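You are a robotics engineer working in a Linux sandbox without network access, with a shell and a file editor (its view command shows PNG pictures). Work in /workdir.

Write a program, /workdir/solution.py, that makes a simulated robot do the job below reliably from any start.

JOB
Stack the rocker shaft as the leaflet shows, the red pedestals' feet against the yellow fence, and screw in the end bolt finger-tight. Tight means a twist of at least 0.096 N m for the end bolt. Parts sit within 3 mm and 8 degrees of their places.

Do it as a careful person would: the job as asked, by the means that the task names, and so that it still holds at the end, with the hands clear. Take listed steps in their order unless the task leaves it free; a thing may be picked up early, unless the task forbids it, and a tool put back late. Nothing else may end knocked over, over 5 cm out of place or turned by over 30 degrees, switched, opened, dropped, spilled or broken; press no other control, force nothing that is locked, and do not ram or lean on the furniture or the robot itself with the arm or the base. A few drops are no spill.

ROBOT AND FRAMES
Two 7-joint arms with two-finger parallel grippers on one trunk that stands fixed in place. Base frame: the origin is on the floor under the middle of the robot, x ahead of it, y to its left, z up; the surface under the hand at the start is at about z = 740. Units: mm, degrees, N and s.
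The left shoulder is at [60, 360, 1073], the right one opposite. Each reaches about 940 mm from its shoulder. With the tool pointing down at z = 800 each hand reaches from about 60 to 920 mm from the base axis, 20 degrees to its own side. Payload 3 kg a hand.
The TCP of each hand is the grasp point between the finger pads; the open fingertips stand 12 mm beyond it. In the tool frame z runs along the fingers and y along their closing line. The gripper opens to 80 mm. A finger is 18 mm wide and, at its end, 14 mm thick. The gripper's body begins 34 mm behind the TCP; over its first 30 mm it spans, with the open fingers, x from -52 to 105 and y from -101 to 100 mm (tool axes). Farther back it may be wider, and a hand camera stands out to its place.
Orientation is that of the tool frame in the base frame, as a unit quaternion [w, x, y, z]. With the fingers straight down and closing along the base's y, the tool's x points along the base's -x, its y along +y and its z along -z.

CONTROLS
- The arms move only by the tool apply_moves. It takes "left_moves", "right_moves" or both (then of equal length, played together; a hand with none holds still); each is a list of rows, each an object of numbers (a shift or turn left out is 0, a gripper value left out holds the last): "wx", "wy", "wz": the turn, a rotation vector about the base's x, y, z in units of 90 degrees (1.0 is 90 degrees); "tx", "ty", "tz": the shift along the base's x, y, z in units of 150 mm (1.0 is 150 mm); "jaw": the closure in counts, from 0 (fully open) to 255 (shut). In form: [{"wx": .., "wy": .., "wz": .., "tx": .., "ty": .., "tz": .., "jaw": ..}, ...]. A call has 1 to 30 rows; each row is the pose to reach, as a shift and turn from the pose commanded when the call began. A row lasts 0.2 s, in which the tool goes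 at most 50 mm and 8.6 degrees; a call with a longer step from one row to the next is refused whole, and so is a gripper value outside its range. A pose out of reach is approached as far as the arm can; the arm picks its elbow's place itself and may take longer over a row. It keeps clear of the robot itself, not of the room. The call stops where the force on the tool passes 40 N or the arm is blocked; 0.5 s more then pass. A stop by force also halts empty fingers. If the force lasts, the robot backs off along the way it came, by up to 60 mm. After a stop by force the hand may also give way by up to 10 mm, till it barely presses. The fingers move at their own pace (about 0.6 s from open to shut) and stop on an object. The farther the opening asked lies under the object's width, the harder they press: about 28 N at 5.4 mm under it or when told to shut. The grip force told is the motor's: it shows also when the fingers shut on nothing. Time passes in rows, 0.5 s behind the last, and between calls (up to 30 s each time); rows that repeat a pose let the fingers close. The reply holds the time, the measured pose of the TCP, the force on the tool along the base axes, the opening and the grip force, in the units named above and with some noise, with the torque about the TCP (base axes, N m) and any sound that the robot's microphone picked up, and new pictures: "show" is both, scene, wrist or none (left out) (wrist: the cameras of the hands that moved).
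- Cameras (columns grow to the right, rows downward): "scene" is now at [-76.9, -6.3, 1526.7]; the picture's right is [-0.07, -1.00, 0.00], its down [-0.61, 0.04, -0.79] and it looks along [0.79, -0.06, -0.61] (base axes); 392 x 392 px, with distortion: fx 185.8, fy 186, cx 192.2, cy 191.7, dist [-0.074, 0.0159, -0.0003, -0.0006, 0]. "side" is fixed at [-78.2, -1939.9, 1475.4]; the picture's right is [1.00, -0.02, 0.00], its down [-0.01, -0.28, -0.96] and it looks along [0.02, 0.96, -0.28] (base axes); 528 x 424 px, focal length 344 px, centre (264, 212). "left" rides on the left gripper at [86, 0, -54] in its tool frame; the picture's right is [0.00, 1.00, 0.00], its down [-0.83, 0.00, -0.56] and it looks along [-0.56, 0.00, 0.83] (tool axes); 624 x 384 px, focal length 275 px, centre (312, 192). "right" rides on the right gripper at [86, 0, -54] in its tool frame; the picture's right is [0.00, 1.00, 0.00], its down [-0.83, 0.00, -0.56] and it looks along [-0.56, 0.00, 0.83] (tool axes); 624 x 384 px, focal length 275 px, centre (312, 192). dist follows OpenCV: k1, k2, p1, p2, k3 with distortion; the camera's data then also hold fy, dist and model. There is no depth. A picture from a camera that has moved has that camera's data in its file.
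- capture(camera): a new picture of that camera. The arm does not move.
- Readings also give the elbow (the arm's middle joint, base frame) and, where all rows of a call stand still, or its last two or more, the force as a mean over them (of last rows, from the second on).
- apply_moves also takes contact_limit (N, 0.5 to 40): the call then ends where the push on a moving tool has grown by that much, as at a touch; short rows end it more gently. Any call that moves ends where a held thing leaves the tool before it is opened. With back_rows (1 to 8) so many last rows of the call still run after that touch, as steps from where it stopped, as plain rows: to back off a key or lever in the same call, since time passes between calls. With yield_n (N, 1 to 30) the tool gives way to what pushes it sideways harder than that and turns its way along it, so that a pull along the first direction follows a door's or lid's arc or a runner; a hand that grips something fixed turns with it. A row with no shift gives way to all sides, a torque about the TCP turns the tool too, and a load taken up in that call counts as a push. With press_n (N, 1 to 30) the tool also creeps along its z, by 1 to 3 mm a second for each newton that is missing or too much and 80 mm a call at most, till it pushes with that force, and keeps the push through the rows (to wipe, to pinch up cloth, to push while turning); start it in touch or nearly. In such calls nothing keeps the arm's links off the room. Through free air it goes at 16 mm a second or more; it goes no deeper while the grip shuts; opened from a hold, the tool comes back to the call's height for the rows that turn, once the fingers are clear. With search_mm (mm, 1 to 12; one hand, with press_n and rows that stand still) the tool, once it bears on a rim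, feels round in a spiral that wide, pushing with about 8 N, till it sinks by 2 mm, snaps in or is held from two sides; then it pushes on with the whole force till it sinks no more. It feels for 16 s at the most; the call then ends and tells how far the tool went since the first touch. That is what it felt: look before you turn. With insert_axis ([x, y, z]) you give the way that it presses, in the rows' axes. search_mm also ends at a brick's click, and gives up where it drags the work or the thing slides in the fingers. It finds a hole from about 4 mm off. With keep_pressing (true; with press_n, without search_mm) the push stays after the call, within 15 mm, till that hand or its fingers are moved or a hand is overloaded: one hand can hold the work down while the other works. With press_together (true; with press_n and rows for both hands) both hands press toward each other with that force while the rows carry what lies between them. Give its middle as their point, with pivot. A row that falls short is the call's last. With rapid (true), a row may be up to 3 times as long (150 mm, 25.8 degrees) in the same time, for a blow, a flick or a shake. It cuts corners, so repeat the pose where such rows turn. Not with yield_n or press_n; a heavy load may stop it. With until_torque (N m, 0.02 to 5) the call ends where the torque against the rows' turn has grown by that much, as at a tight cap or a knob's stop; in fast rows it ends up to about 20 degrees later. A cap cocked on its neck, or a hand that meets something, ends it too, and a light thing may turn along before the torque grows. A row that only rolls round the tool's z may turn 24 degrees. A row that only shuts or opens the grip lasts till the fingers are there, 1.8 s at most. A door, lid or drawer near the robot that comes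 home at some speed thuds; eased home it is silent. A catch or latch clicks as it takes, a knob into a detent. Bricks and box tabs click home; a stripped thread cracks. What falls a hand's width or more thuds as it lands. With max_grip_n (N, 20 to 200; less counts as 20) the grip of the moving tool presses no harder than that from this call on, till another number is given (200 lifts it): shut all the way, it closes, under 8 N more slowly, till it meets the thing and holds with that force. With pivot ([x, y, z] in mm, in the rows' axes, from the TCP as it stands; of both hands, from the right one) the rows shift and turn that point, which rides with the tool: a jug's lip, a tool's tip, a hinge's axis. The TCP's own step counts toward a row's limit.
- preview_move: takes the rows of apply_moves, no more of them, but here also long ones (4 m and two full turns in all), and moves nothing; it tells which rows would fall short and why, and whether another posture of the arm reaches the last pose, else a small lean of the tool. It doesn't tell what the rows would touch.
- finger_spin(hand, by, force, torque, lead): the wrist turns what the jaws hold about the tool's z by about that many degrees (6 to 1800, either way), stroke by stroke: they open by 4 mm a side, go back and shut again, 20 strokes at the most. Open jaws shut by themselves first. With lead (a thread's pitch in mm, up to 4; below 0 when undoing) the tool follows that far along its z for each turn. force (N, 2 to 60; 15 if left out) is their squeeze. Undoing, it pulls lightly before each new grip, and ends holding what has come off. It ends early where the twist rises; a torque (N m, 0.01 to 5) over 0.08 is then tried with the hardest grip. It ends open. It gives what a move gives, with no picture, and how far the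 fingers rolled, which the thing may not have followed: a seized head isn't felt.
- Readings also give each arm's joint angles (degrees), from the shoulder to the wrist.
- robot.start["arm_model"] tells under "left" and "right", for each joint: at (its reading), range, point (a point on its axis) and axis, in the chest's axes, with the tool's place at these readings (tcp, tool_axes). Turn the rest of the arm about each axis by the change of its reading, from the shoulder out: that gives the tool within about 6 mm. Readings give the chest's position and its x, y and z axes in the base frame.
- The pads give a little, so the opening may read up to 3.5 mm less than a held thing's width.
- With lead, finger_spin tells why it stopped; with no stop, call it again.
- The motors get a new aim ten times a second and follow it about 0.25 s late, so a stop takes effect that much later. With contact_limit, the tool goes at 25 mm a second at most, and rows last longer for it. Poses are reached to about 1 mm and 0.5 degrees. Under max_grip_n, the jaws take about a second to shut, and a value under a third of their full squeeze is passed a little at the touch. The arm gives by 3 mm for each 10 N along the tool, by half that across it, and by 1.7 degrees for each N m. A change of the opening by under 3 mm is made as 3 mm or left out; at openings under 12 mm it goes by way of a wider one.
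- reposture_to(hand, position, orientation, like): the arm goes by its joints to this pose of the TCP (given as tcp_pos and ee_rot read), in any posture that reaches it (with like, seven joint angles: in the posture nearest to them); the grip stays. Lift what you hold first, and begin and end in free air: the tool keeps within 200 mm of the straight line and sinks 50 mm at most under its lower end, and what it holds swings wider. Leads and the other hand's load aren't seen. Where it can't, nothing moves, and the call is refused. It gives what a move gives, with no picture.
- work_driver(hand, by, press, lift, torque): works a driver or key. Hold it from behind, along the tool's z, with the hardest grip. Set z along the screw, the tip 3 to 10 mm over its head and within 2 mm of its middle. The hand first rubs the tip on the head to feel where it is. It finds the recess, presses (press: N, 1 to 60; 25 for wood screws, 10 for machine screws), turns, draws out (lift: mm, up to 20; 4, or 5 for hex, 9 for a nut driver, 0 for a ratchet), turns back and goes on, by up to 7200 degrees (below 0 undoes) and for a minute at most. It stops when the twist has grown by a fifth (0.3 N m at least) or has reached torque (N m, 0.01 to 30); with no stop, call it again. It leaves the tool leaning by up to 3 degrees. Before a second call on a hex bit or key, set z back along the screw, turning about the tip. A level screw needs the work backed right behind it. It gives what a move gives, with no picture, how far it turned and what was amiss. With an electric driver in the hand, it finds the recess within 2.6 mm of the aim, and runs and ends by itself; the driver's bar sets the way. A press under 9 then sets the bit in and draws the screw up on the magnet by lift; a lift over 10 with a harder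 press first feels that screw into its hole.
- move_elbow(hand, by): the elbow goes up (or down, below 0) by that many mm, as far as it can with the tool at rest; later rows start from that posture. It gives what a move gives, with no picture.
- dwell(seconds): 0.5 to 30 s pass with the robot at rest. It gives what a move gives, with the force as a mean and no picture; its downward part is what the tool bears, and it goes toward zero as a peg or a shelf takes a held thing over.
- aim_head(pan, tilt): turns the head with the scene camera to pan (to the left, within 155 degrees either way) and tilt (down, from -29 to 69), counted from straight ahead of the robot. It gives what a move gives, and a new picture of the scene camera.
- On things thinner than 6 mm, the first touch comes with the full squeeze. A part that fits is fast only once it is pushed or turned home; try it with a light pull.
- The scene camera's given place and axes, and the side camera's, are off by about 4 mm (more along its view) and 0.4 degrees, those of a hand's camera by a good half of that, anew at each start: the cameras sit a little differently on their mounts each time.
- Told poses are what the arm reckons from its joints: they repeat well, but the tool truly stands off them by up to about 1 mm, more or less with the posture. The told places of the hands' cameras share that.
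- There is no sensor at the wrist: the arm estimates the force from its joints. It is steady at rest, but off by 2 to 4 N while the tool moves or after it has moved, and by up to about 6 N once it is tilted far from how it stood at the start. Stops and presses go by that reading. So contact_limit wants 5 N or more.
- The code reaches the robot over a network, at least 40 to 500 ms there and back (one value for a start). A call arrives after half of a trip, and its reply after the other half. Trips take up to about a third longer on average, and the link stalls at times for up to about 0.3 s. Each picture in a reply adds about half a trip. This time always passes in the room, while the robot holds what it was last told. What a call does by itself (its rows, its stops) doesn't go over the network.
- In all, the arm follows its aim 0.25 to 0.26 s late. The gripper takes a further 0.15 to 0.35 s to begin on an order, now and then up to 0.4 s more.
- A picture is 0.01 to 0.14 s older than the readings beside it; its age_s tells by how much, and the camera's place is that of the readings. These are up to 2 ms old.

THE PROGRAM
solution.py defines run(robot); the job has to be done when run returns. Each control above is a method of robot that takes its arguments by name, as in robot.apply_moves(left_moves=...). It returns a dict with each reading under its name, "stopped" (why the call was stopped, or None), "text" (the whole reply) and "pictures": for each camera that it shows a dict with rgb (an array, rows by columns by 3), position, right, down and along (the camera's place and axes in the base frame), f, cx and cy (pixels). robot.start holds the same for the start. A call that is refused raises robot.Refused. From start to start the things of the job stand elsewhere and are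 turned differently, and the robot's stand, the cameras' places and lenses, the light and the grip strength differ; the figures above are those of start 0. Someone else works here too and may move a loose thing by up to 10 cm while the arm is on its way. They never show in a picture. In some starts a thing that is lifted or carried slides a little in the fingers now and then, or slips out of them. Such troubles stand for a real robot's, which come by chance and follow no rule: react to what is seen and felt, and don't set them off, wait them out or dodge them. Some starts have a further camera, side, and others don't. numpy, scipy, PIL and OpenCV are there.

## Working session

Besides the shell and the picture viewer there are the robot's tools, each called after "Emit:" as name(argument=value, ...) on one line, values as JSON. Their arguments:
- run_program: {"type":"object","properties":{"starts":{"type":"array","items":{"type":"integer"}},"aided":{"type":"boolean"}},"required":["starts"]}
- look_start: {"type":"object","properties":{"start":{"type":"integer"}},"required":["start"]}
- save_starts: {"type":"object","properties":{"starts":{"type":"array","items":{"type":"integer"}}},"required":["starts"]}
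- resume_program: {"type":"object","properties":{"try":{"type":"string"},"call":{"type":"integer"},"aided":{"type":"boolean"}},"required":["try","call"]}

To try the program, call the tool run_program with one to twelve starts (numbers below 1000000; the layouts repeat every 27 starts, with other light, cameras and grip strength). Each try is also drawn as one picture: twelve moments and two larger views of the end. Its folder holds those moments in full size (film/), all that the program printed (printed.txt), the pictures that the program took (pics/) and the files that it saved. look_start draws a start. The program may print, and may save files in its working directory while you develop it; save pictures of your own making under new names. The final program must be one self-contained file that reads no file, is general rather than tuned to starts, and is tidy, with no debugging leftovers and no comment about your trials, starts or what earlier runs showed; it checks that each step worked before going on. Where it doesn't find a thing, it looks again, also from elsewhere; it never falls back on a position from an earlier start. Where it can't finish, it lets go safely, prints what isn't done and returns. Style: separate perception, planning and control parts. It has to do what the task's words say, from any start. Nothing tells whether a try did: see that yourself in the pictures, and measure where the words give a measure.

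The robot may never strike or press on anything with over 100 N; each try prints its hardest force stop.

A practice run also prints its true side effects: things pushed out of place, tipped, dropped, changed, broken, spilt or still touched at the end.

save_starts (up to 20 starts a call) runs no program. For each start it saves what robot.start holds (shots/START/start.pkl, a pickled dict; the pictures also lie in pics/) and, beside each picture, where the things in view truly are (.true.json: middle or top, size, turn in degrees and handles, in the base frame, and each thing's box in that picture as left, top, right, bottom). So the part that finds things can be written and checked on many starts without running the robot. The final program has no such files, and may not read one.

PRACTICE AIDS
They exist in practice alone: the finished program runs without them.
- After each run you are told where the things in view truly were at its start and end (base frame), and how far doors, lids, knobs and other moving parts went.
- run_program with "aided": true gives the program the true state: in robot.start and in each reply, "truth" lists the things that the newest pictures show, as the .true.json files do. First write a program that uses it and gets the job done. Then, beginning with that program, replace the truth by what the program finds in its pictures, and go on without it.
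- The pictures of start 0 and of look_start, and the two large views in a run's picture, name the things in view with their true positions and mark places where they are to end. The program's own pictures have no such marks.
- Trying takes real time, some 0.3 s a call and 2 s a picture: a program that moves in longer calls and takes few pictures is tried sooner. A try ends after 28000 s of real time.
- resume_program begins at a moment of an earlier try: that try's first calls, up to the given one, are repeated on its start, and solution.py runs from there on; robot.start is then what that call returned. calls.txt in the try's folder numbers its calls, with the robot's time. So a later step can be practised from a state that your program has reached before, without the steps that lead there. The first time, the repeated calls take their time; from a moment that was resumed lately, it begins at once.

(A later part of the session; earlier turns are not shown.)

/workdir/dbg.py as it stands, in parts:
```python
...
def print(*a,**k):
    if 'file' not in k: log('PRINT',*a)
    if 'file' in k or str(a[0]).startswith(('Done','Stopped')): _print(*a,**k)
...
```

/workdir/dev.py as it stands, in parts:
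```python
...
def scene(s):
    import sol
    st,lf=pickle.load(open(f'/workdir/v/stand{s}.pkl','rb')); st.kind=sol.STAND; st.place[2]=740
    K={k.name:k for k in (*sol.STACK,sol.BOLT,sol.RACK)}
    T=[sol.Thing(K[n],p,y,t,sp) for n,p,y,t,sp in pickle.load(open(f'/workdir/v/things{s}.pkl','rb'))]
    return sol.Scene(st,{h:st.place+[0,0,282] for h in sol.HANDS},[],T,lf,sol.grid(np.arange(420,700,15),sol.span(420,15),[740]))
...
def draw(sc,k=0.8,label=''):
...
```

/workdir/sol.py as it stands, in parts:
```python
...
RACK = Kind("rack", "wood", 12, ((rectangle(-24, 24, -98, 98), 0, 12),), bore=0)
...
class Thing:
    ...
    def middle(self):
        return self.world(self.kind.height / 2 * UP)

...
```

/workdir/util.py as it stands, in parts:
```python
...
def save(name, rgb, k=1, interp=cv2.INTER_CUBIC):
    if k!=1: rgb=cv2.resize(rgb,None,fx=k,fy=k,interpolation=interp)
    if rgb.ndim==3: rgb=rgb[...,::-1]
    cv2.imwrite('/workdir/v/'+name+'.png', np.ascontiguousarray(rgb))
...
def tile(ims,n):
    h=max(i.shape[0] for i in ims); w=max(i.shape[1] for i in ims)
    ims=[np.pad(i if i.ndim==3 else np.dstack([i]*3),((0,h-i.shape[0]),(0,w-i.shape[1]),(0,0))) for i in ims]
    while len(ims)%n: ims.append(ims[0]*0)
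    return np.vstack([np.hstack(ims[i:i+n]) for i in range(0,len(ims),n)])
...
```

```bash
cd /workdir; cat src/i_task.py
```

```text
# ======================================================================================================
# Control: the job
# ======================================================================================================

# From where each camera looks down on its half of the table, and with what opening of the fingers.
SURVEY = (((560, 200, 1150), 80), ((730, 200, 1150), 14), ((700, 60, 1160), 45))
SECOND_SURVEY = (((560, 400, 1150), 80), ((760, 400, 1160), 80), ((500, 40, 1150), 80))
NUDGES = ((0, 0, 0), (-2, 0, 0), (2, 0, 0), (0, 2, 0), (0, -2, 0), (-4, 0, 0), (4, 0, 0))
TAPS = ((-4.5, 0, 0), (0, 0, 0), *(rot_z(angle) @ [reach, 0, 0] for reach in (1.8, 3.4) for angle in (0, 180, 60, 240, 120, 300)))
BOLT_TORQUE, BOLT_LEAD, FIRST_TURN = 0.18, 1.25, 120.0
BOLT_RUN = 4.5  # the least that it sinks from its first turn to its seat
ASKEW = 3.5  # degrees from which a stacked part is turned straight
MOST_ACTIONS, MOST_SURVEYS = 24, 8  # for one step of the leaflet
MOST_DOUBTS = 3  # parts in a row that may be hidden on their seats


class ChangeOfPlan(Exception):
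    """A closer look has corrected what was known."""


class Setback(ChangeOfPlan):
    """Something isn't as it was thought to be, so the whole table needs a new look."""


class Stuck(Exception):
    """The job can't be finished."""


def expect(condition, trouble):
    if not condition:
        raise Setback(trouble)


def caution(room, more=0):
    """Options for a move that leaves this much room.  In a squeeze the hand may brush past something."""
    return dict(contact_limit=(18 if room < -0.5 else 10) + more) if room < 6 else {}


def parking(hand):
    return np.array([560, 500 * SIDE[hand], 1090, -180 * SIDE[hand], -CAMERA_TILT, 0])


class Job:
    """One arm works at a time, while the other waits at its side of the table."""

    def __init__(self, robot):
        self.arms = {hand: Arm(robot, hand) for hand in HANDS}
        self.models = {hand: ArmModel(robot.start, hand) for hand in HANDS}
        self.scene = self.planner = None
        self.arm = None    # the one at work
        self.held = None   # the part in its fingers, and the hold
        self.gripped = None  # the picture of that part as it was gripped
        self.refuted = []  # spots at which a close look showed nothing
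        self.unseen = None  # a part that got lost over the shaft's end
        self.doubts = 0     # how many parts in a row haven't been seen on their seats
        self.askew = set()  # parts on the shaft that are still to be turned straight
        self.bolted = False

    @property
    def to_do(self):
        return [*STACK[len(self.scene.stack) if self.scene else 0:], BOLT][:0 if self.bolted else None]

    def work(self):
        for hand, arm in self.arms.items():
            arm.move(np.r_[parking(hand)[:2], 1120, arm.pose[3:]], parking(hand))
        outdated = True
        while self.to_do:
            outdated = self.do_step(outdated)
        self.use(None)
        if self.askew:
            raise Stuck("the hand can't get at all that sits askew")

    def do_step(self, outdated):
        """Fit the next part.  Is told, and tells, whether the table needs a new look."""
        (kind, *later), surveys = self.to_do, 0
        for _ in range(MOST_ACTIONS):
            try:
                if outdated and surveys == MOST_SURVEYS:
                    break
                if outdated:
                    surveys += 1
                    self.survey()
                    outdated = False
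                else:
                    self.act(kind)
            except ChangeOfPlan as trouble:
                print(f"{kind.name}: {trouble}")
                outdated |= isinstance(trouble, Setback)
                self.recover()
            if self.to_do == later:
                return outdated
        raise Stuck(f"the {kind.name} doesn't get to its place")

    def act(self, kind):
        action = self.planner.next_action(kind)
        expect(action, "no way to get at it")
        self.use(action.hand)
        self.to_post()
        pose = self.approach(action)
        {"stack": self.stack, "carry": self.carry, "drag": self.drag}[action.purpose](action, pose)

    # ---- getting about ----

    def use(self, hand):
        if self.arm and self.arm.hand != hand:
            self.arm.move(parking(self.arm.hand))
        self.arm = self.arms.get(hand)

    def to_post(self):
        """Go straight to the post, and undo any drift of the arm's posture."""
        arm = self.arm
        post, posture = self.planner.post(arm.hand), self.planner.postures[arm.hand]
        if np.abs(arm.pose - post).max() > 0.5:
            expect(arm.move(post), "the hand was stopped before its post")
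        if np.abs(arm.joints - posture).max() > 7:
            arm.move(moved(post, 45 * UP))
            arm.reposture(posture)
            arm.move(post)
        self.planner.joints[arm.hand] = arm.joints

    def go_home(self, more=0):
        arm = self.arm
        way, room = self.planner.way_home(arm.hand, arm.joints, arm.pose, arm.opening)
        step = CARRY_STEP if self.held else FREE_STEP
        expect(arm.move(*way[:2], step=step, **caution(room, more)) and arm.move(*way[2:], step=step), "the way back is blocked")
        self.to_post()

    def recover(self):
        """Get the working hand back to its post, empty."""
        for more in (0, 0, 7, 14, 20) if self.arm and self.planner else ():
            try:
                if self.held and self.arm.opening < self.held[1].width - 8:
                    self.held = None
                self.go_home(more)
                return self.held and self.put_aside()
            except ChangeOfPlan as trouble:
                print(f"on the way back: {trouble}")
        if self.planner:
            raise Stuck("the hand doesn't get free")

    def let_go(self):
        """Put down what is held and take the hands away, as far as that still goes."""
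        with suppress(Stuck, self.arms["left"].robot.Refused):
            self.recover()
            self.use(None)
        if self.held:
            self.arm.move(at_height(self.arm.pose, TABLE), step=10, contact_limit=6)
            self.arm.set_opening(self.held[1].opening)
            self.arm.move(at_height(self.arm.pose, TRANSIT), contact_limit=10)

    # ---- looking ----

    def look_down(self, place, opening, pitch=-CAMERA_TILT):
        arm = self.arm
        arm.move(hand_pose(place, (-180 * SIDE[arm.hand], pitch, 0), CAMERA_PLACE), opening=opening, rest=3, look=True)
        return arm.view()

    def look_over_table(self, stations):
        if self.planner:
            self.to_post()
        views = [self.look_down(np.multiply(place, [1, SIDE[self.arm.hand], 1]), opening) for place, opening in stations]
        if not self.arm.mount_error.any():
            self.arm.mount_error[:] = calibrate_mount(views)
        return views

    def survey(self):
        """Find the stand and all that is still to go onto it."""
        views, close = [], {}
        for hand in sorted(HANDS, key=lambda hand: self.arm is not self.arms[hand]):
            self.use(hand)
            views += self.look_over_table(SURVEY)
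            stand = find_stand(views)
            if stand is None:
                views += self.look_over_table(SECOND_SURVEY)
                stand = find_stand(views)
            expect(stand, "the stand isn't seen")
            close[hand] = [self.look_down(stand.place + [ahead, 0, SHAFT_TOP + 123], 80, -25) for ahead in (-15, 45)]
            views += close[hand]
        if self.scene is None or np.linalg.norm((stand.place - self.scene.stand.place)[:2]) > 10:
            self.place_stand(stand, views, close)
        if not self.map_table(views):
            for hand in sorted(HANDS, key=lambda hand: self.arm is not self.arms[hand]):
                self.use(hand)
                views += self.look_over_table(SECOND_SURVEY)
            self.map_table(views)
        self.account_for_unseen()

    def account_for_unseen(self):
        """A part that was lost sight of at the shaft has gone onto it, unless it is back on the table."""
        thing = self.unseen
        if thing and sum(other.kind is thing.kind for other in self.scene.things) < self.to_do.count(thing.kind):
            self.scene.stack.append(thing)
            self.unseen = None

    def place_stand(self, rough, views, close):
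        ends = {hand: find_shaft_end(close[hand], rough) for hand in HANDS}
        expect(all(end is not None for end in ends.values()), "the shaft's end isn't seen")
        stand = settle_stand(views, rough, np.mean(list(ends.values()), 0))
        stack = self.scene.stack if self.scene else []
        for thing in stack:
            thing.place, thing.yaw = np.r_[stand.place[:2], thing.place[2]], stand.yaw
        self.scene = Scene(stand, ends, stack)
        self.planner = Planner(self.models, self.scene)

    def map_table(self, views):
        """Tells whether all that is wanted was found."""
        scene = self.scene
        table_map = TableMap(views, scene.stand, sum(thing.kind.height for thing in scene.stack))
        surroundings, scene.leaflets = find_surroundings(table_map)
        scene.spots = table_spots(surroundings)
        scene.things = find_things(table_map, surroundings, self.to_do, self.refuted)
        return sum(thing.kind is not RACK for thing in scene.things) >= len(self.to_do)

    def relocate(self, thing, views):
        """Correct a part's pose by close views of it.  Tells how far it was off, in mm or half degrees."""
        found = on_table(views, thing)
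        if found is None:
            # If a survey since has found it at the same place again, it is only hidden from here.
            hidden_before = any(np.linalg.norm(spot - thing.spot) < 6 for spot in self.refuted)
            self.refuted.append(thing.spot)
            expect(hidden_before, f"the {thing.kind.name} isn't where it was")
            return 0
        turn = 0 if thing.kind.round and thing.upright else abs(wrap(found.yaw - thing.yaw))
        off = max(np.linalg.norm(found.middle - thing.middle), turn / 2, abs(found.tilt - thing.tilt))
        thing.place, thing.yaw, thing.tilt, thing.spin = found.place, found.yaw, found.tilt, found.spin
        return off

    def check_neighbours(self, thing, view):
        for other in self.scene.things:
            if other is not thing and other.kind is not RACK and np.linalg.norm(other.place - thing.place) < 90:
                found, score = confirm([view], other)
                if score > other.kind.sure:
                    other.place, other.yaw = found.place, found.yaw

    def check_hold(self):
        """Look at the held part; the hold in which it truly is."""
        (thing, hold), arm = self.held, self.arm
        level = np.array([0, 0, 0, 180, hold.pitch, 0])
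        found = in_hand(self.gripped.as_from(level), arm.view().as_from(level), hold.part(thing.kind, level))
        expect(found, "it isn't seen in the fingers")
        self.held = thing, hold.as_found(found, level, arm.opening)
        return self.held[1]

    # ---- taking and leaving ----

    def approach(self, action):
        """Bring the hand over its part, looking at it twice on the way down.  Returns the pose at the part."""
        arm, thing, hold = self.arm, action.thing, action.hold
        expect(arm.move(*action.way[1:-1], opening=hold.opening), "the hand was stopped on its way")
        pose, views, room = action.pose, [], action.room
        for height in (HOVER, NEAR):
            expect(arm.move(moved(pose, height * UP), rest=1, look=True, **caution(room)), "the hand touched something")
            views.append(arm.view())
            off = self.relocate(thing, views)
            if height == HOVER:
                self.check_neighbours(thing, views[0])
            pose = hold.pose(thing, action.pose[3])
            room = self.planner.room_at(action, pose, arm.joints, arm.pose)
            if off > 16 or room is None:
                raise ChangeOfPlan(f"the {thing.kind.name} needs another approach")
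        arm.settle(moved(pose, 22 * UP), **caution(room))
        return pose

    def grasp(self, action, pose):
        arm, thing, hold = self.arm, action.thing, action.hold
        arm.move(pose, step=4, contact_limit=8)
        expect(np.linalg.norm(arm.pose[:3] - pose[:3]) < 2, "the fingers landed on something")
        if abs(arm.set_opening(0, look=action.purpose == "stack") - hold.width) > 3.5:
            arm.set_opening(hold.opening)
            raise Setback("the fingers didn't close on it")
        self.scene.things.remove(thing)
        self.held, self.gripped = (thing, hold), action.purpose == "stack" and arm.view()
        self.take_along([moved(pose, NEAR * UP)], step=10)

    def take_along(self, stops, step=CARRY_STEP, **options):
        arrived = self.arm.move(*stops, step=step, **options)
        expect(self.arm.opening > self.held[1].width - 8, "it slipped out of the fingers")
        expect(arrived, "the hand was stopped with its load")

    def release(self):
        self.arm.set_opening(self.held[1].opening)
        self.held = None

    def set_down(self, target, way):
        """Follow this way with the held part, leave it at the end and see how it lies."""
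        arm, (*_, hover, pose) = self.arm, way
        self.take_along(way[:-1])
        arm.move(moved(pose, 14 * UP), step=15, contact_limit=10)
        arm.move(moved(pose, -UP), step=2, contact_limit=5)
        if arm.pose[2] - pose[2] > 9:
            self.scene.spots = self.scene.spots[np.linalg.norm(self.scene.spots - target.spot, axis=1) > 70]
            raise Setback("the place for it isn't free")
        self.release()
        self.leave(target, hover)

    def leave(self, thing, above):
        self.scene.things.append(thing)
        self.arm.move(moved(self.arm.pose, 20 * UP), step=7, contact_limit=10)
        self.arm.move(above, rest=1, look=True)
        self.relocate(thing, [self.arm.view()])
        self.go_home()

    def put_aside(self):
        found = self.planner.putting_aside(self.arm.hand, *self.held)
        if found is None:
            raise Stuck("there is no free place on the table")
        self.set_down(*found)

    def carry(self, action, pose):
        self.grasp(action, pose)
        self.set_down(action.target, action.onward)

    def drag(self, action, pose):
        arm, thing = self.arm, action.thing
        for limit in (5, 9, 13):  # a stop that comes too early may be the hand brushing the fence
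            touched = not arm.move(moved(pose, -6 * UP), step=1.5, contact_limit=limit)
            if arm.pose[2] < pose[2] + 3.5:
                break
        expect(touched and np.linalg.norm(arm.pose[:3] - pose[:3]) < 5, "the fingertip didn't land on it")
        pressed, shift = moved(arm.pose, -0.8 * UP), action.onward[1][:3] - action.onward[0][:3]
        arm.move(pressed, moved(pressed, shift), step=5, contact_limit=20)
        self.scene.things.remove(thing)
        self.leave(replace(thing, place=thing.place + (arm.pose - pressed)[:3] * [1, 1, 0]), moved(arm.pose, NEAR * UP))

    # ---- the shaft ----

    def stack(self, action, pose):
        arm, kind = self.arm, action.thing.kind
        self.grasp(action, pose)
        self.take_along(action.way[::-1], rest=1, look=True)
        self.planner.joints[arm.hand] = arm.joints
        hold = self.check_hold()
        plan = hold.is_like(action.hold, kind) and self.planner.threading(arm.hand, kind, hold)
        if not plan:
            raise ChangeOfPlan("it has slid in the fingers")
        if kind is BOLT:
            self.screw_in(plan)
            self.go_home()
        else:
            self.thread(plan)
            self.scene.stack.append(plan.target)
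            self.lower(plan, hold)
            self.check_seat(plan)
        self.check_stack()
        self.go_home()

    def thread(self, plan):
        """Get the held part onto the shaft, feeling round for it if it lands on the shaft's end."""
        arm, self.unseen = self.arm, plan.target
        self.take_along([at_height(plan.above, TRANSIT), plan.above])
        for nudge in NUDGES:
            arm.settle(moved(plan.above, nudge))
            arm.move(moved(plan.on, nudge), step=4, contact_limit=12)
            threaded = arm.pose[2] < max(plan.on[2] + 1.2, plan.above[2] - ABOVE - 6)
            if threaded:
                break
            self.take_along([at_height(arm.pose, plan.above[2])])
        self.unseen = None
        expect(threaded, "it doesn't go onto the shaft")

    def lower(self, plan, hold):
        """Swing the hand round to the front, take the part down the shaft and let go of it."""
        arm = self.arm
        stages = [(pose, dict(about=hold.at)) for pose in plan.swing]
        if plan.on[2] - plan.release[2] > 12:
            stages.append((moved(plan.release, 10 * UP), dict(step=15, contact_limit=20)))
        for pose, options in stages:
            for retry in range(3):
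                if arm.move(pose, **options):
                    break
                if self.held and (retry or abs(arm.opening - hold.width) > 2):
                    self.release()  # it has come loose, or it jams: the shaft guides it down
        arm.move(plan.release, step=2.5, contact_limit=8)
        if self.held:
            self.release()
        arm.move(plan.away, step=15)

    def check_seat(self, plan):
        for rise in (0, 15):
            self.arm.move(moved(plan.away, rise * UP), rest=1, look=True)
            found = on_shaft(self.arm.view(), plan.target)
            if found and abs(found.place[2] - plan.target.place[2]) < 4:
                self.doubts = 0
                return
        self.doubts += 1
        if self.doubts > MOST_DOUBTS:
            raise Stuck("the last parts aren't seen on their seats")

    def look_at_stack(self, things):
        """Note which of these parts don't point the right way."""
        for thing in things:
            found = thing.kind in SQUARING and on_shaft(self.arm.view(), thing)
            if found:
                (self.askew.add if abs(found.yaw - thing.yaw) > ASKEW else self.askew.discard)(thing)

    def check_stack(self):
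        """See that the last few parts point the right way, and turn those that don't once the hand can get at them."""
        stack = self.scene.stack
        self.look_at_stack(stack[-3:])
        for _ in range(4):
            plans = ((index, self.planner.squaring(self.arm.hand, thing)) for index, thing in enumerate(stack) if thing in self.askew)
            index, plan = next((entry for entry in plans if entry[1]), (None, None))
            if plan is None:
                return
            self.square(SQUARING[stack[index].kind], *plan)
            self.askew.discard(stack[index])
            self.look_at_stack(stack[max(0, index - 2):index + 3])

    def square(self, hold, ready, pose):
        arm = self.arm
        if np.linalg.norm(arm.pose[:3] - ready[:3]) > 5:
            self.go_home()
        expect(arm.move(ready, opening=hold.opening), "the hand was stopped before the stack")
        arm.settle(ready)
        arm.move(pose, step=3, contact_limit=7)
        if hold.width < hold.opening:
            arm.set_opening(hold.width)
            arm.set_opening(hold.opening)
        arm.move(ready, step=15, rest=1, look=True)

    def find_hole(self, above):
        """Tap the shaft's end with the bolt's tip, first on its rim, till the tip sinks in."""
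        arm, heights = self.arm, []
        for nudge in TAPS:
            self.take_along([at_height(arm.pose, above[2])])
            arm.settle(moved(above, nudge))
            arm.move(moved(arm.pose, -(ABOVE + 7) * UP), step=1.5, contact_limit=6)
            heights.append(arm.measured()[0][2])
            if heights[-1] < max(heights) - 1.3:
                return
        raise Setback("it doesn't go into its hole")

    def catch_thread(self):
        """Give the bolt its first turn without letting go, and try it with a light pull."""
        arm = self.arm
        arm.move(arm.pose, rest=2, press_n=5)
        arm.move(arm.pose - [0, 0, 0, FIRST_TURN, 0, 0], turn=12, press_n=5)
        arm.take_measured_pose()
        seated = arm.pose
        arm.move(moved(seated, 7 * UP), step=1, contact_limit=6)
        expect(arm.measured()[0][2] < seated[2] + 1.5, "its thread doesn't catch")
        arm.move(moved(seated, -UP), step=1, contact_limit=6)
        return seated[2]

    def screw_in(self, plan):
        """It is tight when it has run all the way down and twice in a row has stood the twist."""
        arm, stalls = self.arm, 0
        self.take_along([at_height(plan.above, TRANSIT), plan.above])
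        self.find_hole(plan.above)
        caught = self.catch_thread()
        self.held = None
        for _ in range(9):
            stalls = stalls + 1 if "torque" in (arm.spin(1080, BOLT_TORQUE, BOLT_LEAD) or "") else 0
            if stalls == 2:
                break
        self.bolted = stalls == 2 and caught - arm.pose[2] > BOLT_RUN
        arm.move(moved(arm.pose, 40 * UP), step=10)
        if not self.bolted:
            raise Stuck("the bolt doesn't tighten on its seat")


def run(robot):
    job = Job(robot)
    try:
        job.work()
        print("Done: the shaft is stacked and its end bolt is tight.")
    except (Stuck, robot.Refused) as trouble:
        job.let_go()
        undone = [f"fit the {kind.name}" for kind in job.to_do] + [f"straighten a {thing.kind.name}" for thing in job.askew]
        print(f"Stopped because {trouble}. Not done: {', '.join(undone) or 'take the hands away'}.")
```

```bash
cd /workdir; cat rp.py; echo ------; cat x_24.py; echo ------; cat t43.py; echo -----; cat dev.py; echo ----; cat dbg.py; cat build.sh lg.sh
```

```text
# replay a kept survey -> planner
from dev import *
from sol import *
import sol,time,sys
cv2.setNumThreads(1)
def replay(run,k=1,layout=None):
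    V,st,n=kept(f'/workdir/runs/{run}/{k:03d}_survey.pkl'); s=int(run.split('start')[1])
    sc=Scene(st,{h:st.place+[0,0,282] for h in HANDS},[])
    for kind in STACK[:n]: sc.stack.append(Thing(kind,np.r_[st.place[:2],sc.seat],st.yaw))
    f=f'/workdir/v/rp_{run}_{k}.pkl'; K={k.name:k for k in (*STACK,BOLT,RACK)}
    if not os.path.exists(f):
        M=TableMap(V,st,sum(t.kind.height for t in sc.stack)); sur,lf=find_surroundings(M)
        T=find_things(M,sur,[*STACK[n:],BOLT]); pickle.dump((lf,table_spots(sur),[(t.kind.name,t.place,t.yaw,t.tilt,t.spin) for t in T]),open(f,'wb'))
    sc.leaflets,sc.spots,T=pickle.load(open(f,'rb')); sc.things=[Thing(K[a],*b) for a,*b in T]
    s0=start(s%27); return Planner({h:ArmModel(s0,h) for h in HANDS},sc),V
def diag(P,t):
    sc=P.scene; print('cornered',t.kind.name,t.place,(t.place-sc.stand.place).round())
    fixed=P.obstacles(t,parts=False); t0=time.time()
    A=list(islice(P.dragging(t,fixed),4)); print('time',time.time()-t0)
    fine=Obstacles([fixed.points,fine_bulk(sc.stand,sc.leaflets)])
    for room,h,hold in sorted(list(P.pressings.values())[-1],key=lambda e:-e[0])[:5]:
        pose=hold.pose(t,MIDDLE_YAW[h]); m=P.models[h]
        print(round(room,1),h,pose,round(hold.opening),'reach',round(m.stretched(pose)[0],1),why(fine,h,pose,hold.opening))
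        least=min(room-2.5,0); hover=moved(pose,HOVER*UP)
        for way in list(P.ways_up(h,hover))[:10] if not A else ():
            w=way[::-1]+[pose]; msg='ok'; j=P.joints[h]
            for x,r in m.along(j,w):
                if r is None or min(fine.arm_room(h,*r[1]),fine.hand_room(h,x,hold.opening))<least: msg=f'{x.round()} '+why(fine,h,x,hold.opening,m,j); break
                j=r[0]
            print('      ',msg[:170])
    for a in A: print('  act',a.hand,a.pose,round(a.room,1),a.target.place-t.place,[(b.kind.name,b.place.round()) for b in P.in_the_way(a)])
if __name__=='__main__':
    P,V=replay(sys.argv[1],int(sys.argv[2])); sc=P.scene; save('lay_'+sys.argv[1],draw(sc,1.0))
    L=sc.leaflets; print(L[np.abs(L[:,1]-sc.stand.place[1])<220][::3].round().astype(int).tolist())
    for t in P.cornered():
        if t.kind is SPRING: diag(P,t)
------
def run(robot):
    r=Spy(robot); a=Arm(r,'right'); a.pose[3]=134; a.take_measured_pose()
    def st(tag,ok): _print(tag,ok,a.measured()[0],a.reading('wrist_force'),a.reading('ft_torque'),a.joints)
    st('start',1); p0=a.pose.copy()
    for k in range(1,7):
        ok=a.move(moved(p0,[-0.1*k,0.2*k,-10*k]),step=5,rest=2); st('down',ok)
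        if np.linalg.norm(a.reading('wrist_force'))>15: break
    a.move(p0,step=5,rest=2); st('back',1)
    for lim in (10,15,20):
        ok=a.move(moved(p0,[-.6,1.2,-60]),contact_limit=lim); st(('dn',lim),ok)
        ok=a.move(p0,contact_limit=lim); st(('up',lim),ok)
    robot.aim_head(pan=0,tilt=35)
------
# exact-ish thorough search
from t20 import *
names='f0 f1 f2 F0 F1 F2 body plug cam brk hdl'.split()
def dense(sc):
    L=sc.leaflets; L=L[np.abs(L[:,1]-sc.stand.place[1])<330]
    L=np.vstack([L,L+[0,2.25]])
    rises=np.outer(np.arange(0,276,2.),[0.57,0,1]); f=(np.c_[L,np.full(len(L),TABLE)][:,None]+rises).reshape(-1,3)
    fe=np.vstack([along_outline(FENCE,z,2)[0] for z in np.arange(8,271,2)])
    return cKDTree(np.vstack([f,sc.stand.world(fe)]))
def parts(P,ob,h,pose,op):
    axes=tool_axes(*pose[3:]); boxes,gaps=hand_boxes(h,op)
    near=(ob.points[ob.tree.query_ball_point(pose[:3]-70*axes[:,2],160)]-pose[:3])@axes
    beyond=np.abs(near[:,None]-boxes.mean(2))-np.ptp(boxes,axis=2)/2
    d=(np.linalg.norm(np.maximum(beyond,0),axis=2)+np.minimum(beyond.max(2),0)).min(0,initial=40)
    C=boxes[:,[0,1,2],IDX].reshape(-1,3)
    d=np.minimum(d,DT.query(tool_point(pose,C),distance_upper_bound=15)[0].reshape(-1,8).min(1)-0.3)
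    tb=pose[2]-hand_depths(h,pose,op)+gaps-TABLE
    reach,sp=P.models[h].stretched(pose)
    r={n:v for n,v in zip(names,d)}; r.update({'t'+n:v for n,v in zip(names[6:],tb[6:])}); r['reach']=reach+2; r['arm']=ob.arm_room(h,*sp)+ARM_GAP
    return r
IDX=np.array(list(product((0,1),repeat=3)))
s=int(sys.argv[1]); P=setup(s); sc=P.scene; DT=dense(sc)
for t in P.cornered()[:1] if s in(12,) else P.cornered():
    ob=P.obstacles(t,parts=False)
    print('== layout',s,t.kind.name,(t.place-sc.stand.place).round(),round(t.yaw))
    res=[]
    for h in HANDS:
      for point in pressing_points(t,[0,SIDE[h],0])[:2]:
        def f(x,full=False):
            hold=pressing_hold(t,point,*x); pose=hold.pose(t,MIDDLE_YAW[h])
            r=parts(P,ob,h,pose,hold.opening)
            return r if full else -min(r.values())
        rng=np.random.default_rng(0); N=2500
        X=np.c_[rng.uniform(-180,180,N),rng.uniform(-75,55,N),rng.uniform(-75,75,N),rng.choice([0,80],N)]
        v=np.array([f(x) for x in X]); tried=[]
        for x in X[np.argsort(v)]:
            if len(tried)>=12: break
            if any(np.abs(x-o).max()<30 for o in tried): continue
            tried.append(x)
            for k in (10,4):
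                x=minimize(f,x,method='Nelder-Mead',options=dict(initial_simplex=x+np.r_[np.zeros((1,4)),np.eye(4)*k],maxfev=150)).x
            res.append((-f(x),h,x.round(),point.round(),{k:round(u) for k,u in f(x,True).items() if u<-f(x)+4}))
    res.sort(key=lambda r:-r[0]); shown=[]
    for r in res:
        if len(shown)<5 and not any(r[1]==o[1] and np.abs(r[2]-o[2])[:3].max()<15 for o in shown): shown.append(r); print('  %.1f'%r[0],*r[1:])
-----
import pickle, glob, numpy as np, cv2, os
from util import save, tile
np.set_printoptions(suppress=True,linewidth=170,precision=2)
def D(s):
    return pickle.load(open(sorted(glob.glob(f'/workdir/runs/0{"[12]"}?_start{s}/D.pkl'))[-1],'rb'))
def things(d):
    seen={}
    for r in d.values():
        for t in r.get('truth',[]): seen[(t['name'],tuple(t['centre']))]=t
    return list(seen.values())
def mounts(s):
    import sol
    f=f'/workdir/v/mount{s}.pkl'
    if not os.path.exists(f):
        d=D(s); pickle.dump({h:sol.calibrate_mount([sol.View(d[f'{h}_s{k}'],h,np.zeros(6)) for k in range(3)]) for h in sol.HANDS},open(f,'wb'))
    return pickle.load(open(f,'rb'))
def views(s):
    import sol
    d=D(s); m=mounts(s)
    return {k:sol.View(r,k.split('_')[0],m[k.split('_')[0]]) for k,r in d.items()}
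def overlay(view,things,k=3,box=None,R=None):
    import sol
    im=cv2.resize((255*(view.rgb/255)**.75).astype(np.uint8),None,fx=k,fy=k,interpolation=cv2.INTER_CUBIC)
    for t,col in zip(things,[(255,0,0),(0,255,255),(255,255,0)]*20):
        px=view.project(t.world(sol.visible_edges(t,view.eye)[0]))
        for p in px: cv2.circle(im,tuple(np.round((p+.5)*k-.5).astype(int).tolist()),1,col,-1)
    if R:
        c=np.round(view.project(things[0].world([0,0,things[0].kind.height/2]))*k).astype(int); R=np.array(R)*k
        im=np.pad(im,((R[1],R[1]),(R[0],R[0]),(0,0)))[max(c[1],0):c[1]+2*R[1],max(c[0],0):c[0]+2*R[0]]
    return im
def U(a): return np.array([np.cos(np.radians(a)),np.sin(np.radians(a))])
def true_thing(t):
    import sol
    n=t['name']; c=np.array(t['centre'],float); y=t['yaw']
    K={'exhaust rocker':sol.BLACK_ROCKER,'intake rocker':sol.SILVER_ROCKER,'rocker pedestal':sol.PEDESTAL,'oil feed banjo':sol.BANJO,'spacer spring':sol.SPRING,'copper ring':sol.RING,'thrust washer':sol.WASHER}.get(n,sol.BOLT if 'bolt' in n else None)
    if K is None: return None
    if n.endswith('rocker'): c[:2]+=-5*U(y)+2.2*U(y+90)
    if 'pedestal' in n: c[:2]-=8.5*U(y+90)
    if 'banjo' in n: c[:2]+=7.5*U(y+90)
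    c[2]=t['foot_top_z'][0]
    return sol.Thing(K,c,sol.wrap(y+90),t['tilt'])
E0=dict(right=np.array([.72,1.32,-6.88,0,.04,.02]),left=np.array([.42,-.79,.85,-.17,.03,-.39]))
def pview(path):
    import sol
    d=pickle.load(open('/workdir/runs/'+path+'.pkl','rb')); h=list(d['pictures'])[0]
    return sol.View(d,h,mounts(0)[h]),d
def scene(s):
    import sol
    st,lf=pickle.load(open(f'/workdir/v/stand{s}.pkl','rb')); st.kind=sol.STAND; st.place[2]=740
    K={k.name:k for k in (*sol.STACK,sol.BOLT,sol.RACK)}
    T=[sol.Thing(K[n],p,y,t,sp) for n,p,y,t,sp in pickle.load(open(f'/workdir/v/things{s}.pkl','rb'))]
    return sol.Scene(st,{h:st.place+[0,0,282] for h in sol.HANDS},[],T,lf,sol.grid(np.arange(420,700,15),sol.span(420,15),[740]))
def start(s):
    from util import load
    return load(s)
def draw(sc,k=0.8,label=''):
    import sol
    W,H=int(1100*k),int(680*k); im=np.full((H,W,3),(60,110,80),np.uint8)
    P=lambda p:np.round(np.c_[(550-p[:,1])*k,(1000-p[:,0])*k]).astype(np.int32)
    C={'black rocker':(0,0,0),'silver rocker':(220,220,220),'red pedestal':(255,0,0),'brass banjo':(255,200,0),'blue spring':(0,80,255),'copper ring':(255,120,40),'black washer':(30,30,30),'end bolt':(255,0,255),'rack':(190,150,100),'stand':(130,130,130)}
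    for t in [sc.stand]+sorted(sc.things,key=lambda t:t.kind is not sol.RACK):
        for o in sol.footprint(t.kind):
            cv2.fillPoly(im,[P(t.world(sol.prism(o,0,0)[:len(o)]))],C[t.kind.name])
    for p in P(sc.leaflets): cv2.circle(im,tuple(p.tolist()),1,(255,255,255),-1)
    cv2.putText(im,label,(5,20),0,.6,(255,255,255),1)
    return im
def why(ob,hand,pose,opening,model=None,joints=None):
    import sol
    axes=sol.tool_axes(*pose[3:]); boxes,gaps=sol.hand_boxes(hand,opening)
    near=(ob.points-pose[:3])@axes
    beyond=np.abs(near[:,None]-boxes.mean(2))-np.ptp(boxes,axis=2)/2
    d=np.linalg.norm(np.maximum(beyond,0),axis=2)+np.minimum(beyond.max(2),0)-gaps
    names='f0 f1 f2 F0 F1 F2 body plug cam brk hdl'.split()
    o=' '.join(f'{n}:{d[:,k].min():.1f}@{ob.points[d[:,k].argmin()].round()}' for k,n in enumerate(names) if d[:,k].min()<2)
    tb=pose[2]-sol.hand_depths(hand,pose,opening)-sol.TABLE
    if tb.min()<2: o+=f' table {names[tb.argmin()]} {tb.min():.1f}'
    if model:
        r=model.follow(joints,pose)
        if r is None: return o+' UNREACH'
        c,rad=r[1]; dd=np.array([ob.tree.query(c)[0],c[:,2]-sol.TABLE,sol.SIDE[hand]*c[:,1]+sol.OTHER_ARM])-rad-sol.ARM_GAP
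        i=np.unravel_index(dd.argmin(),dd.shape); o+=f' arm{i[0]},{i[1]}:{dd.min():.0f} j{r[0].round()}'
    return o
def kept(path):
    import sol
    raws,(n,p,y,t,sp),extra=pickle.load(open(path,'rb'))
    K={k.name:k for k in (*sol.STACK,sol.BOLT,sol.RACK,sol.STAND)}
    return [sol.View(*r) for r in raws],sol.Thing(K[n],p,y,t,sp),extra
def held(path):
    V,e,(tcp,axes)=kept(path)
    for v in V: v.tcp,v.axes=tcp,axes
    return (*V,e)
----

# ---------------- dev only: logging against truth ----------------
import pickle, time, os, traceback
np.set_printoptions(suppress=True,precision=1,linewidth=200)
cv2.setNumThreads(1)
G=dict(truth=[],t=0,n=0,k=0,reply=None)
def U_(a): return np.array([np.cos(np.radians(a)),np.sin(np.radians(a))])
def true_thing_(t):
    n=t['name']; c=np.array(t['centre'],float); y=t['yaw']
    K={'exhaust rocker':BLACK_ROCKER,'intake rocker':SILVER_ROCKER,'rocker pedestal':PEDESTAL,'oil feed banjo':BANJO,'spacer spring':SPRING,'copper ring':RING,'thrust washer':WASHER}.get(n,BOLT if 'bolt' in n else None)
    if K is None: return None
    if n.endswith('rocker'): c[:2]+=-5*U_(y)+2.2*U_(y+90)
    if 'pedestal' in n: c[:2]-=8.5*U_(y+90)
    if 'banjo' in n: c[:2]+=7.5*U_(y+90)
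    c[2]=t['foot_top_z'][0]
    return Thing(K,c,wrap(y+90),t['tilt'])
def near_(kind,place):
    c=[t for t in map(true_thing_,G['truth']) if t and t.kind is kind]
    return min(c,key=lambda t:np.linalg.norm(t.place-place)) if c else None
LOG=open('log.txt','w')
def log(*a): print(f"[{G['n']} {G['t']:.0f}]",*a,file=LOG,flush=True)
_print=print
def print(*a,**k):
    if 'file' not in k: log('PRINT',*a)
    if 'file' in k or str(a[0]).startswith(('Done','Stopped')): _print(*a,**k)
class Spy:
    def __init__(s,r): s.r=r; s.start=r.start; s.Refused=r.Refused
    def __getattr__(s,n):
        f=getattr(s.r,n)
        def g(**k):
            r=f(**k); G['n']+=1; G['t']=r.get('t',G['t']); G['reply']=r
            if r.get('truth') and r.get('pictures'): G['truth']=r['truth']
            h=k.get('hand') or ('left' if 'left_moves' in k else 'right')
            if r.get('stopped'): log('  stop',n,k.get('contact_limit'),np.array(r[h+'_tcp_pos']),np.array(r[h+'_wrist_force']),r[h+'_grip_width'],r['stopped'][:100])
            snd=[l for l in r['text'].split('\n') if 'sound' in l or 'heard' in l]
            if snd: log('  ',snd)
            return r
        return g
_vi=View.__init__
def vi(self,reply,hand,me):
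    _vi(self,reply,hand,me); self.raw=(dict({k:v for k,v in reply.items() if k not in('text','pictures')},pictures={hand:dict(reply['pictures'][hand])}),hand,me)
View.__init__=vi
def keep_(tag,views,thing,extra=None):
    G['k']+=1; pickle.dump(([v.raw for v in views],(thing.kind.name,thing.place,thing.yaw,thing.tilt,thing.spin),extra),open(f"{G['k']:03d}_{tag}.pkl",'wb')); return G['k']
def sc_(views,f): return match_thing(views,f,np.zeros((1,3)))[1] if f else 0
_ot=on_table
def on_table(views,thing):
    k=keep_('table',views,thing); f=_ot(views,thing); t=near_(thing.kind,(f or thing).place)
    log(f'  table#{k}',thing.kind.name,len(views),'s%.2f'%sc_(views,f),f and (f.place,round(f.yaw),f.tilt),'moved',f and f.place-thing.place,'err',f and t and (f.place-t.place,round(wrap(f.yaw-t.yaw),1),t.tilt)); return f
_ih=in_hand
def in_hand(g,view,e):
    k=keep_('hand',[g,view],e,(view.tcp,view.axes)); f=_ih(g,view,e); r,h,_=view.raw; t=near_(e.kind,np.array(r[h+'_tcp_pos']))
    log(f'  hand#{k}','s%.2f'%sc_([view],f),e.kind.name,f and (f.middle-e.middle,round(f.yaw,1),round(f.tilt,1)),'w',view.opening,'true tilt',t and t.tilt); return f
_os=on_shaft
def on_shaft(view,e):
    k=keep_('shaft',[view],e); f=_os(view,e); t=near_(e.kind,e.place)
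    log(f'  shaft#{k}',e.kind.name,'s%.2f'%sc_([view],f),f and (f.place-e.place,round(f.yaw-e.yaw,1)),'true',t and (t.place-e.place,round(t.yaw,1),t.tilt)); return f
_na=Planner.next_action
def na(self,kind):
    t0=time.process_time(); a=_na(self,kind)
    log('ACTION',len(self.scene.stack),kind.name,a and (a.purpose,a.hand,a.thing.kind.name,a.pose,'room %.0f'%a.room,'open %.0f'%a.hold.opening,a.target and (a.target.place,a.target.tilt)),'%.0fs'%(time.process_time()-t0)); return a
Planner.next_action=na
_mt=Job.map_table
def mt(self,views):
    ok=_mt(self,views); s=self.scene; k=keep_('survey',views,s.stand,len(s.stack))
    log(f'SURVEY#{k}',ok,len(s.things),s.stand.place,round(s.stand.yaw,1),s.shaft_ends,[(t.kind.name,t.place,t.tilt) for t in s.things if t.tilt or t.kind is BOLT]); return ok
Job.map_table=mt
_run=run
def run(robot):
    try: _run(Spy(robot))
    except Exception: log(traceback.format_exc()); raise
    import resource; u=resource.getrusage(resource.RUSAGE_SELF); log('cpu',u.ru_utime,'rss',u.ru_maxrss//1024)
_tr=Obstacles.trace
def tr(*a,**k):
    if time.process_time()>2400: raise RuntimeError('cpu watchdog')
    return _tr(*a,**k)
Obstacles.trace=tr
_pl=Arm.play
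def pl(self,poses,*a,**k):
    ok=_pl(self,poses,*a,**k)
    if not ok and not self.reply['stopped']: log('  MISS',self.hand,poses[-1],self.pose,self.joints)
    return ok
Arm.play=pl
#!/bin/bash
cd /workdir; cat src/*.py "$@" > solution.py; cat src/*.py > sol.py
#!/bin/bash
# compact log
sed -E 's/np.float64|array|np.int64//g; s/[()]//g; s/ +/ /g; s/\[ /[/g; s/ ,/,/g; s/ \]/]/g; s/, /,/g; s/\.,/,/g; s/\.\]/]/g; s/stopped in row//; s/apply_moves//; s/the commanded pose.*//; s/ hand:/:/; s/'"'"'//g' /workdir/runs/$1/log.txt
```

```bash
cd /workdir; cat t20.py; echo -----; cat t34.py; echo ----; ls runs | tail -20; ls runs/032_start51 | head -40; ./lg.sh 032_start48 | grep -E "PRINT|ACTION|SURVEY" | head -60
```

```text
# offline dry run of the planner
from dev import *
from sol import *
import sol, time, sys
from multiprocessing import Pool
BOLTS={4:([457,-131],-70,109),15:([515,-263],21,109),6:([549,-460],0,180),9:([552,-334],0,180)}
def setup(s):
    sc=scene(s); st=start(s); m={h:ArmModel(st,h) for h in HANDS}; P=Planner(m,sc); ob=P.obstacles()
    for t in sc.things:
        if t.kind is BOLT and s in BOLTS: p,y,tl=BOLTS[s]; b=resting(BOLT,np.r_[p,740.],y,tl); t.place,t.yaw,t.tilt,t.spin=b.place,b.yaw,b.tilt,0
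    return P
def one(s):
    t0=time.time(); P=setup(s); sc=P.scene; o=[]; n=0
    for kind in (*STACK,BOLT):
        while True:
            a=P.next_action(kind); n+=1
            if a is None or n>45: return f'{s} FAIL {kind.name} {[(t.place-sc.stand.place).round() for t in sc.things if t.kind is kind]} '+' '.join(o)+f' t={time.time()-t0:.0f}'
            sc.things.remove(a.thing); k=a.thing.kind.name.split()[-1][:2]
            if a.purpose=='stack':
                th=P.threading(a.hand,kind,a.hold); sc.stack.append(th.target)
                fall=tool_point(th.release,a.hold.at)[2]-th.target.world(a.hold.point)[2]
                if V: o.append(f'{k}{a.hand[0]}{a.hold.pitch:.0f}{"s" if th.swing else ""}/{fall:.0f}')
                break
            if a.target.upright: a.target=resting(a.target.kind,a.target.spot*[1,1,0]+[0,0,740],a.target.yaw)
            sc.things.append(a.target)
            o.append(f'[{a.purpose[0]}{k}{a.hand[0]}'+(f' {(a.thing.place-sc.stand.place)[:2].round()} r{a.room:.0f}' if a.purpose=='drag' else f'{a.pose[4]:.0f}'+(f'>{a.target.tilt}' if a.thing.tilt else ''))+']')
    return f'{s} ok '+''.join(o)+f' t={time.time()-t0:.0f}'
V=0
if __name__=='__main__':
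  with Pool(2) as p:
    for l in p.imap(one,list(map(int,sys.argv[1:])) or range(27)): print(l,flush=True)
-----
from t20 import *
s=int(sys.argv[1]); P=setup(s); sc=P.scene
for t in P.cornered()[-1:] if s!=12 else P.cornered()[:1]:
    print('cornered',s,t.kind.name,(t.place-sc.stand.place).round())
    fixed=P.obstacles(t,parts=False); t0=time.time()
    A=list(islice(P.dragging(t,fixed),4)); print('time',time.time()-t0)
    fine=Obstacles([fixed.points,fine_bulk(sc.stand,sc.leaflets)])
    for room,h,hold in sorted(list(P.pressings.values())[-1],key=lambda e:-e[0])[:5]:
        pose=hold.pose(t,MIDDLE_YAW[h]); m=P.models[h]
        print(round(room,1),h,pose,hold.opening,'reach',round(m.stretched(pose)[0],1),why(fine,h,pose,hold.opening))
    for a in A: print('  act',a.hand,a.pose,round(a.room,1),a.target.place-t.place,[(b.kind.name,b.place.round()) for b in P.in_the_way(a)])
----
029_start15
029_start4
029_start6
029_start9
030_start1
030_start12
030_start21
030_start24
030_start3
030_start4
030_start6
031_start24
032_start18
032_start28
032_start33
032_start48
032_start5
032_start51
032_start7
032_start8
001_survey.pkl
002_table.pkl
003_table.pkl
004_hand.pkl
005_shaft.pkl
006_shaft.pkl
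007_table.pkl
008_table.pkl
009_hand.pkl
010_shaft.pkl
011_shaft.pkl
012_table.pkl
013_table.pkl
014_hand.pkl
015_shaft.pkl
016_shaft.pkl
017_shaft.pkl
018_table.pkl
019_table.pkl
020_hand.pkl
021_shaft.pkl
022_shaft.pkl
023_table.pkl
024_table.pkl
025_hand.pkl
026_shaft.pkl
027_shaft.pkl
028_shaft.pkl
029_table.pkl
030_table.pkl
031_hand.pkl
032_shaft.pkl
033_shaft.pkl
034_table.pkl
035_table.pkl
036_hand.pkl
037_shaft.pkl
038_shaft.pkl
039_shaft.pkl
040_table.pkl
[15 50] SURVEY#1 True 21 [709.7 -100.1 740] 0.1 {left: [709.9,-100.1,1021.7],right: [709.6,-100.2,1021.6]} [end bolt,[580.5,-290.5,754],0.0]
[15 50] ACTION 0 black rocker carry,right,red pedestal,[770.5,-251.4,755.5,87,0,0],room 26,open 56,[450,-225,740],0.0 90s
[37 124] ACTION 0 black rocker drag,right,silver rocker,[834.4,-105.4,781,-67.9,-38,17.6],room 18,open 80,[791.5,-256.5,740],0.0 18s
[53 190] ACTION 0 black rocker stack,right,black rocker,[607.8,131.2,753.5,-3,0,0],room 30,open 80,None 12s
[77 263] ACTION 1 red pedestal stack,right,red pedestal,[468.5,-224.3,758,180.1,0,0],room 30,open 51,None 1s
[103 318] ACTION 2 silver rocker stack,left,silver rocker,[529.6,-65.8,755.1,-91.5,-15,0],room 30,open 80,None 1s
[131 381] ACTION 3 blue spring stack,right,blue spring,[838.8,-298.3,755.1,195,-15,0],room 30,open 34,None 2s
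[159 444] ACTION 4 silver rocker stack,left,silver rocker,[684.2,115.9,755.1,-181.5,-15,0],room 30,open 80,None 1s
[187 503] ACTION 5 red pedestal stack,right,red pedestal,[709.4,-347.8,758,156,0,0],room 30,open 51,None 0s
[215 564] ACTION 6 black rocker stack,right,black rocker,[776.3,35.1,755.1,207,-15,0],room 5,open 80,None 1s
[242 630] ACTION 7 copper ring stack,right,copper ring,[521.5,-145.5,772,120,0,0],room 30,open 36,None 1s
[268 682] ACTION 8 brass banjo stack,right,brass banjo,[789,-486.5,753.5,-6,0,0],room 30,open 40,None 0s
[295 742] ACTION 9 copper ring stack,right,copper ring,[546.5,-189.3,772,120,0,0],room 30,open 36,None 1s
[321 793] ACTION 10 black rocker carry,left,black rocker,[654.5,-2,753.5,-97.5,0,0],room 25,open 38,[510,165,740],0.0 4s
[344 845] ACTION 10 black rocker stack,right,black rocker,[514.3,160.1,753.5,180.3,0,0],room 30,open 80,None 1s
[357 874] PRINT black rocker: it slipped out of the fingers
[374 916] SURVEY#67 True 11 [709.7 -100.1 740] 0.1 {left: [709.9,-100.1,1021.7],right: [709.6,-100.2,1021.6]} [end bolt,[580,-290.5,754],0.0]
[374 916] ACTION 10 black rocker stack,right,black rocker,[552.3,102.4,753.5,207,0,0],room 30,open 80,None 1s
[402 984] ACTION 11 red pedestal stack,right,red pedestal,[821.3,-347.4,758,196.5,0,0],room 30,open 51,None 0s
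[425 1032] ACTION 12 silver rocker stack,right,silver rocker,[787.6,-248.8,753.5,-12,0,0],room 24,open 80,None 0s
[452 1090] ACTION 13 blue spring drag,right,blue spring,[888.8,-73.4,804.2,-85.1,-51.8,38.1],room 11,open 80,[774,-231.5,740],0.0 49s
[458 1137] PRINT blue spring: the blue spring isnt where it was
[479 1191] SURVEY#86 True 8 [709.7 -100.1 740] 0.1 {left: [709.9,-100.1,1021.7],right: [709.6,-100.2,1021.6]} [end bolt,[580.5,-290.5,754],0.0]
[479 1191] ACTION 13 blue spring drag,right,blue spring,[889,-73.8,804,-85.6,-52.1,37.8],room 11,open 80,[774,-231.5,740],0.0 48s
[494 1266] PRINT blue spring: the blue spring isnt where it was
[518 1324] SURVEY#90 True 8 [709.7 -100.1 740] 0.1 {left: [709.9,-100.1,1021.7],right: [709.6,-100.2,1021.6]} [end bolt,[580,-290.5,754],0.0]
[518 1324] ACTION 13 blue spring drag,right,blue spring,[891.2,-71.5,804.2,-87.7,-53.9,38.2],room 7,open 80,[776.5,-227.5,740],0.0 53s
[539 1415] ACTION 13 blue spring stack,right,blue spring,[776.5,-227.5,755,120,0,0],room 28,open 34,None 1s
[549 1435] PRINT blue spring: the fingers didnt close on it
[572 1487] SURVEY#96 True 7 [709.7 -100.1 740] 0.1 {left: [709.9,-100.1,1021.7],right: [709.6,-100.2,1021.6]} [end bolt,[580.5,-290.5,754],0.0]
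[572 1487] ACTION 13 blue spring None 52s
[572 1487] PRINT blue spring: no way to get at it
[592 1562] SURVEY#97 True 7 [709.7 -100.1 740] 0.1 {left: [709.9,-100.1,1021.7],right: [709.6,-100.2,1021.6]} [end bolt,[580,-290.5,754],0.0]
[592 1562] ACTION 13 blue spring drag,right,blue spring,[892.6,-68.3,804,-91.2,-57,38.2],room 4,open 80,[778,-221.5,740],0.0 46s
[599 1618] PRINT blue spring: the blue spring isnt where it was
[620 1676] SURVEY#99 True 8 [709.7 -100.1 740] 0.1 {left: [709.9,-100.1,1021.7],right: [709.6,-100.2,1021.6]} [end bolt,[580.5,-290.5,754],0.0]
[620 1676] ACTION 13 blue spring None 44s
[620 1676] PRINT blue spring: no way to get at it
[640 1750] SURVEY#100 True 7 [709.7 -100.1 740] 0.1 {left: [709.9,-100.1,1021.7],right: [709.6,-100.2,1021.6]} [end bolt,[580.5,-290.5,754],0.0]
[640 1750] ACTION 13 blue spring None 46s
[640 1750] PRINT blue spring: no way to get at it
[660 1827] SURVEY#101 True 8 [709.7 -100.1 740] 0.1 {left: [709.9,-100.1,1021.7],right: [709.6,-100.2,1021.6]} [end bolt,[580.5,-290.5,754],0.0]
[660 1827] ACTION 13 blue spring None 42s
[660 1827] PRINT blue spring: no way to get at it
[680 1900] SURVEY#102 True 7 [709.7 -100.1 740] 0.1 {left: [709.9,-100.1,1021.7],right: [709.6,-100.2,1021.6]} [end bolt,[580.5,-290.5,754],0.0]
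[680 1900] ACTION 13 blue spring drag,right,blue spring,[892.5,-68.1,804.1,-90.9,-56.8,38.3],room 4,open 80,[778,-221.5,740],0.0 43s
[696 1985] ACTION 13 blue spring carry,left,silver rocker,[742.5,128,753.5,-126,0,0],room 30,open 38,[510,165,740],0.0 49s
[716 2060] ACTION 13 blue spring None 13s
[716 2060] PRINT blue spring: no way to get at it
[721 2080] PRINT Stopped because the blue spring doesnt get to its place. Not done: fit the blue spring,fit the silver rocker,fit the red pedestal,fit the black rocker,fit the black washer,fit the end bolt.
```

```bash
cd /workdir; ./build.sh; export OMP_NUM_THREADS=1; cat > t44.py <<'E'
from t20 import *
for s in range(27):
    sc=scene(s); st=sc.stand; L=sc.leaflets
    out=[]
    for t in sc.things:
        if t.kind is RACK: continue
        d=(t.middle-st.place)@st.axes
        if d[0]>50 and abs(d[1])<110:
            near=L[np.abs(L[:,1]-t.middle[1])<40]
            out.append(f"{t.kind.name.split()[-1]}({d[0]:.0f},{d[1]:.0f}) leaf+{(near[:,0].min()-t.middle[0]) if len(near) else 999:.0f}")
    print(s,st.place[:2].round(),round(st.yaw),out)
E
python t44.py; python - <<'E'
import sys; sys.path.insert(0,'/workdir')
from dev import *
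save('lay2124',tile([draw(scene(s),0.9,str(s)) for s in (21,24)],1))
E
```

```text
0 [710.  -0.] 0 ['pedestal(77,-2) leaf+106', 'rocker(127,104) leaf+52']
1 [761. -51.] 0 ['pedestal(92,-82) leaf+57', 'rocker(113,14) leaf+60']
2 [710. -50.] 0 ['pedestal(98,-68) leaf+90', 'rocker(105,50) leaf+50']
3 [710.  -0.] 0 ['rocker(107,-38) leaf+999']
4 [660. 100.] 0 ['rocker(98,18) leaf+999', 'rocker(179,43) leaf+999']
5 [ 660. -101.] 0 ['pedestal(99,4) leaf+999', 'rocker(103,97) leaf+71']
6 [ 709. -101.] 0 ['pedestal(91,-30) leaf+97', 'banjo(150,-96) leaf+39']
7 [ 710. -101.] 0 ['spring(94,-102) leaf+84', 'rocker(112,46) leaf+58']
8 [661.   0.] -1 ['rocker(120,9) leaf+999']
9 [ 711. -100.] 0 ['rocker(89,-27) leaf+999']
10 [711.  50.] 0 ['pedestal(105,-69) leaf+48', 'rocker(120,73) leaf+66']
11 [660. -50.] 0 ['pedestal(69,-105) leaf+109', 'rocker(109,50) leaf+68']
12 [660.  -1.] 0 ['spring(119,-80) leaf+57', 'rocker(103,7) leaf+78', 'rocker(63,92) leaf+118', 'banjo(204,-13) leaf+999']
13 [710.   0.] 0 ['pedestal(104,-88) leaf+81', 'rocker(95,76) leaf+64']
14 [711.  50.] 0 ['rocker(85,21) leaf+107']
15 [709.   0.] 0 ['spring(136,-27) leaf+999', 'rocker(114,85) leaf+70']
16 [661.  -0.] 0 ['rocker(90,-11) leaf+999']
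17 [710. -50.] 0 ['rocker(80,34) leaf+95']
18 [709.  50.] 0 ['pedestal(60,-104) leaf+126', 'pedestal(139,-94) leaf+47', 'rocker(135,19) leaf+999']
19 [660.  -0.] 0 ['rocker(134,31) leaf+999', 'banjo(98,-53) leaf+73']
20 [661.  -0.] 0 ['pedestal(110,-80) leaf+60', 'rocker(107,10) leaf+999']
21 [ 710. -100.] 0 ['spring(145,20) leaf+45', 'rocker(82,-5) leaf+108']
22 [660.  99.] 0 ['pedestal(66,-76) leaf+122', 'spring(128,-91) leaf+60', 'rocker(111,51) leaf+56']
23 [661. -51.] 0 ['rocker(113,68) leaf+64']
24 [759. -50.] 0 ['spring(94,-6) leaf+65']
25 [711. -49.] 0 ['rocker(126,68) leaf+38', 'banjo(103,-51) leaf+72']
26 [ 710. -101.] 0 ['spring(104,-26) leaf+62', 'rocker(87,95) leaf+92']
```

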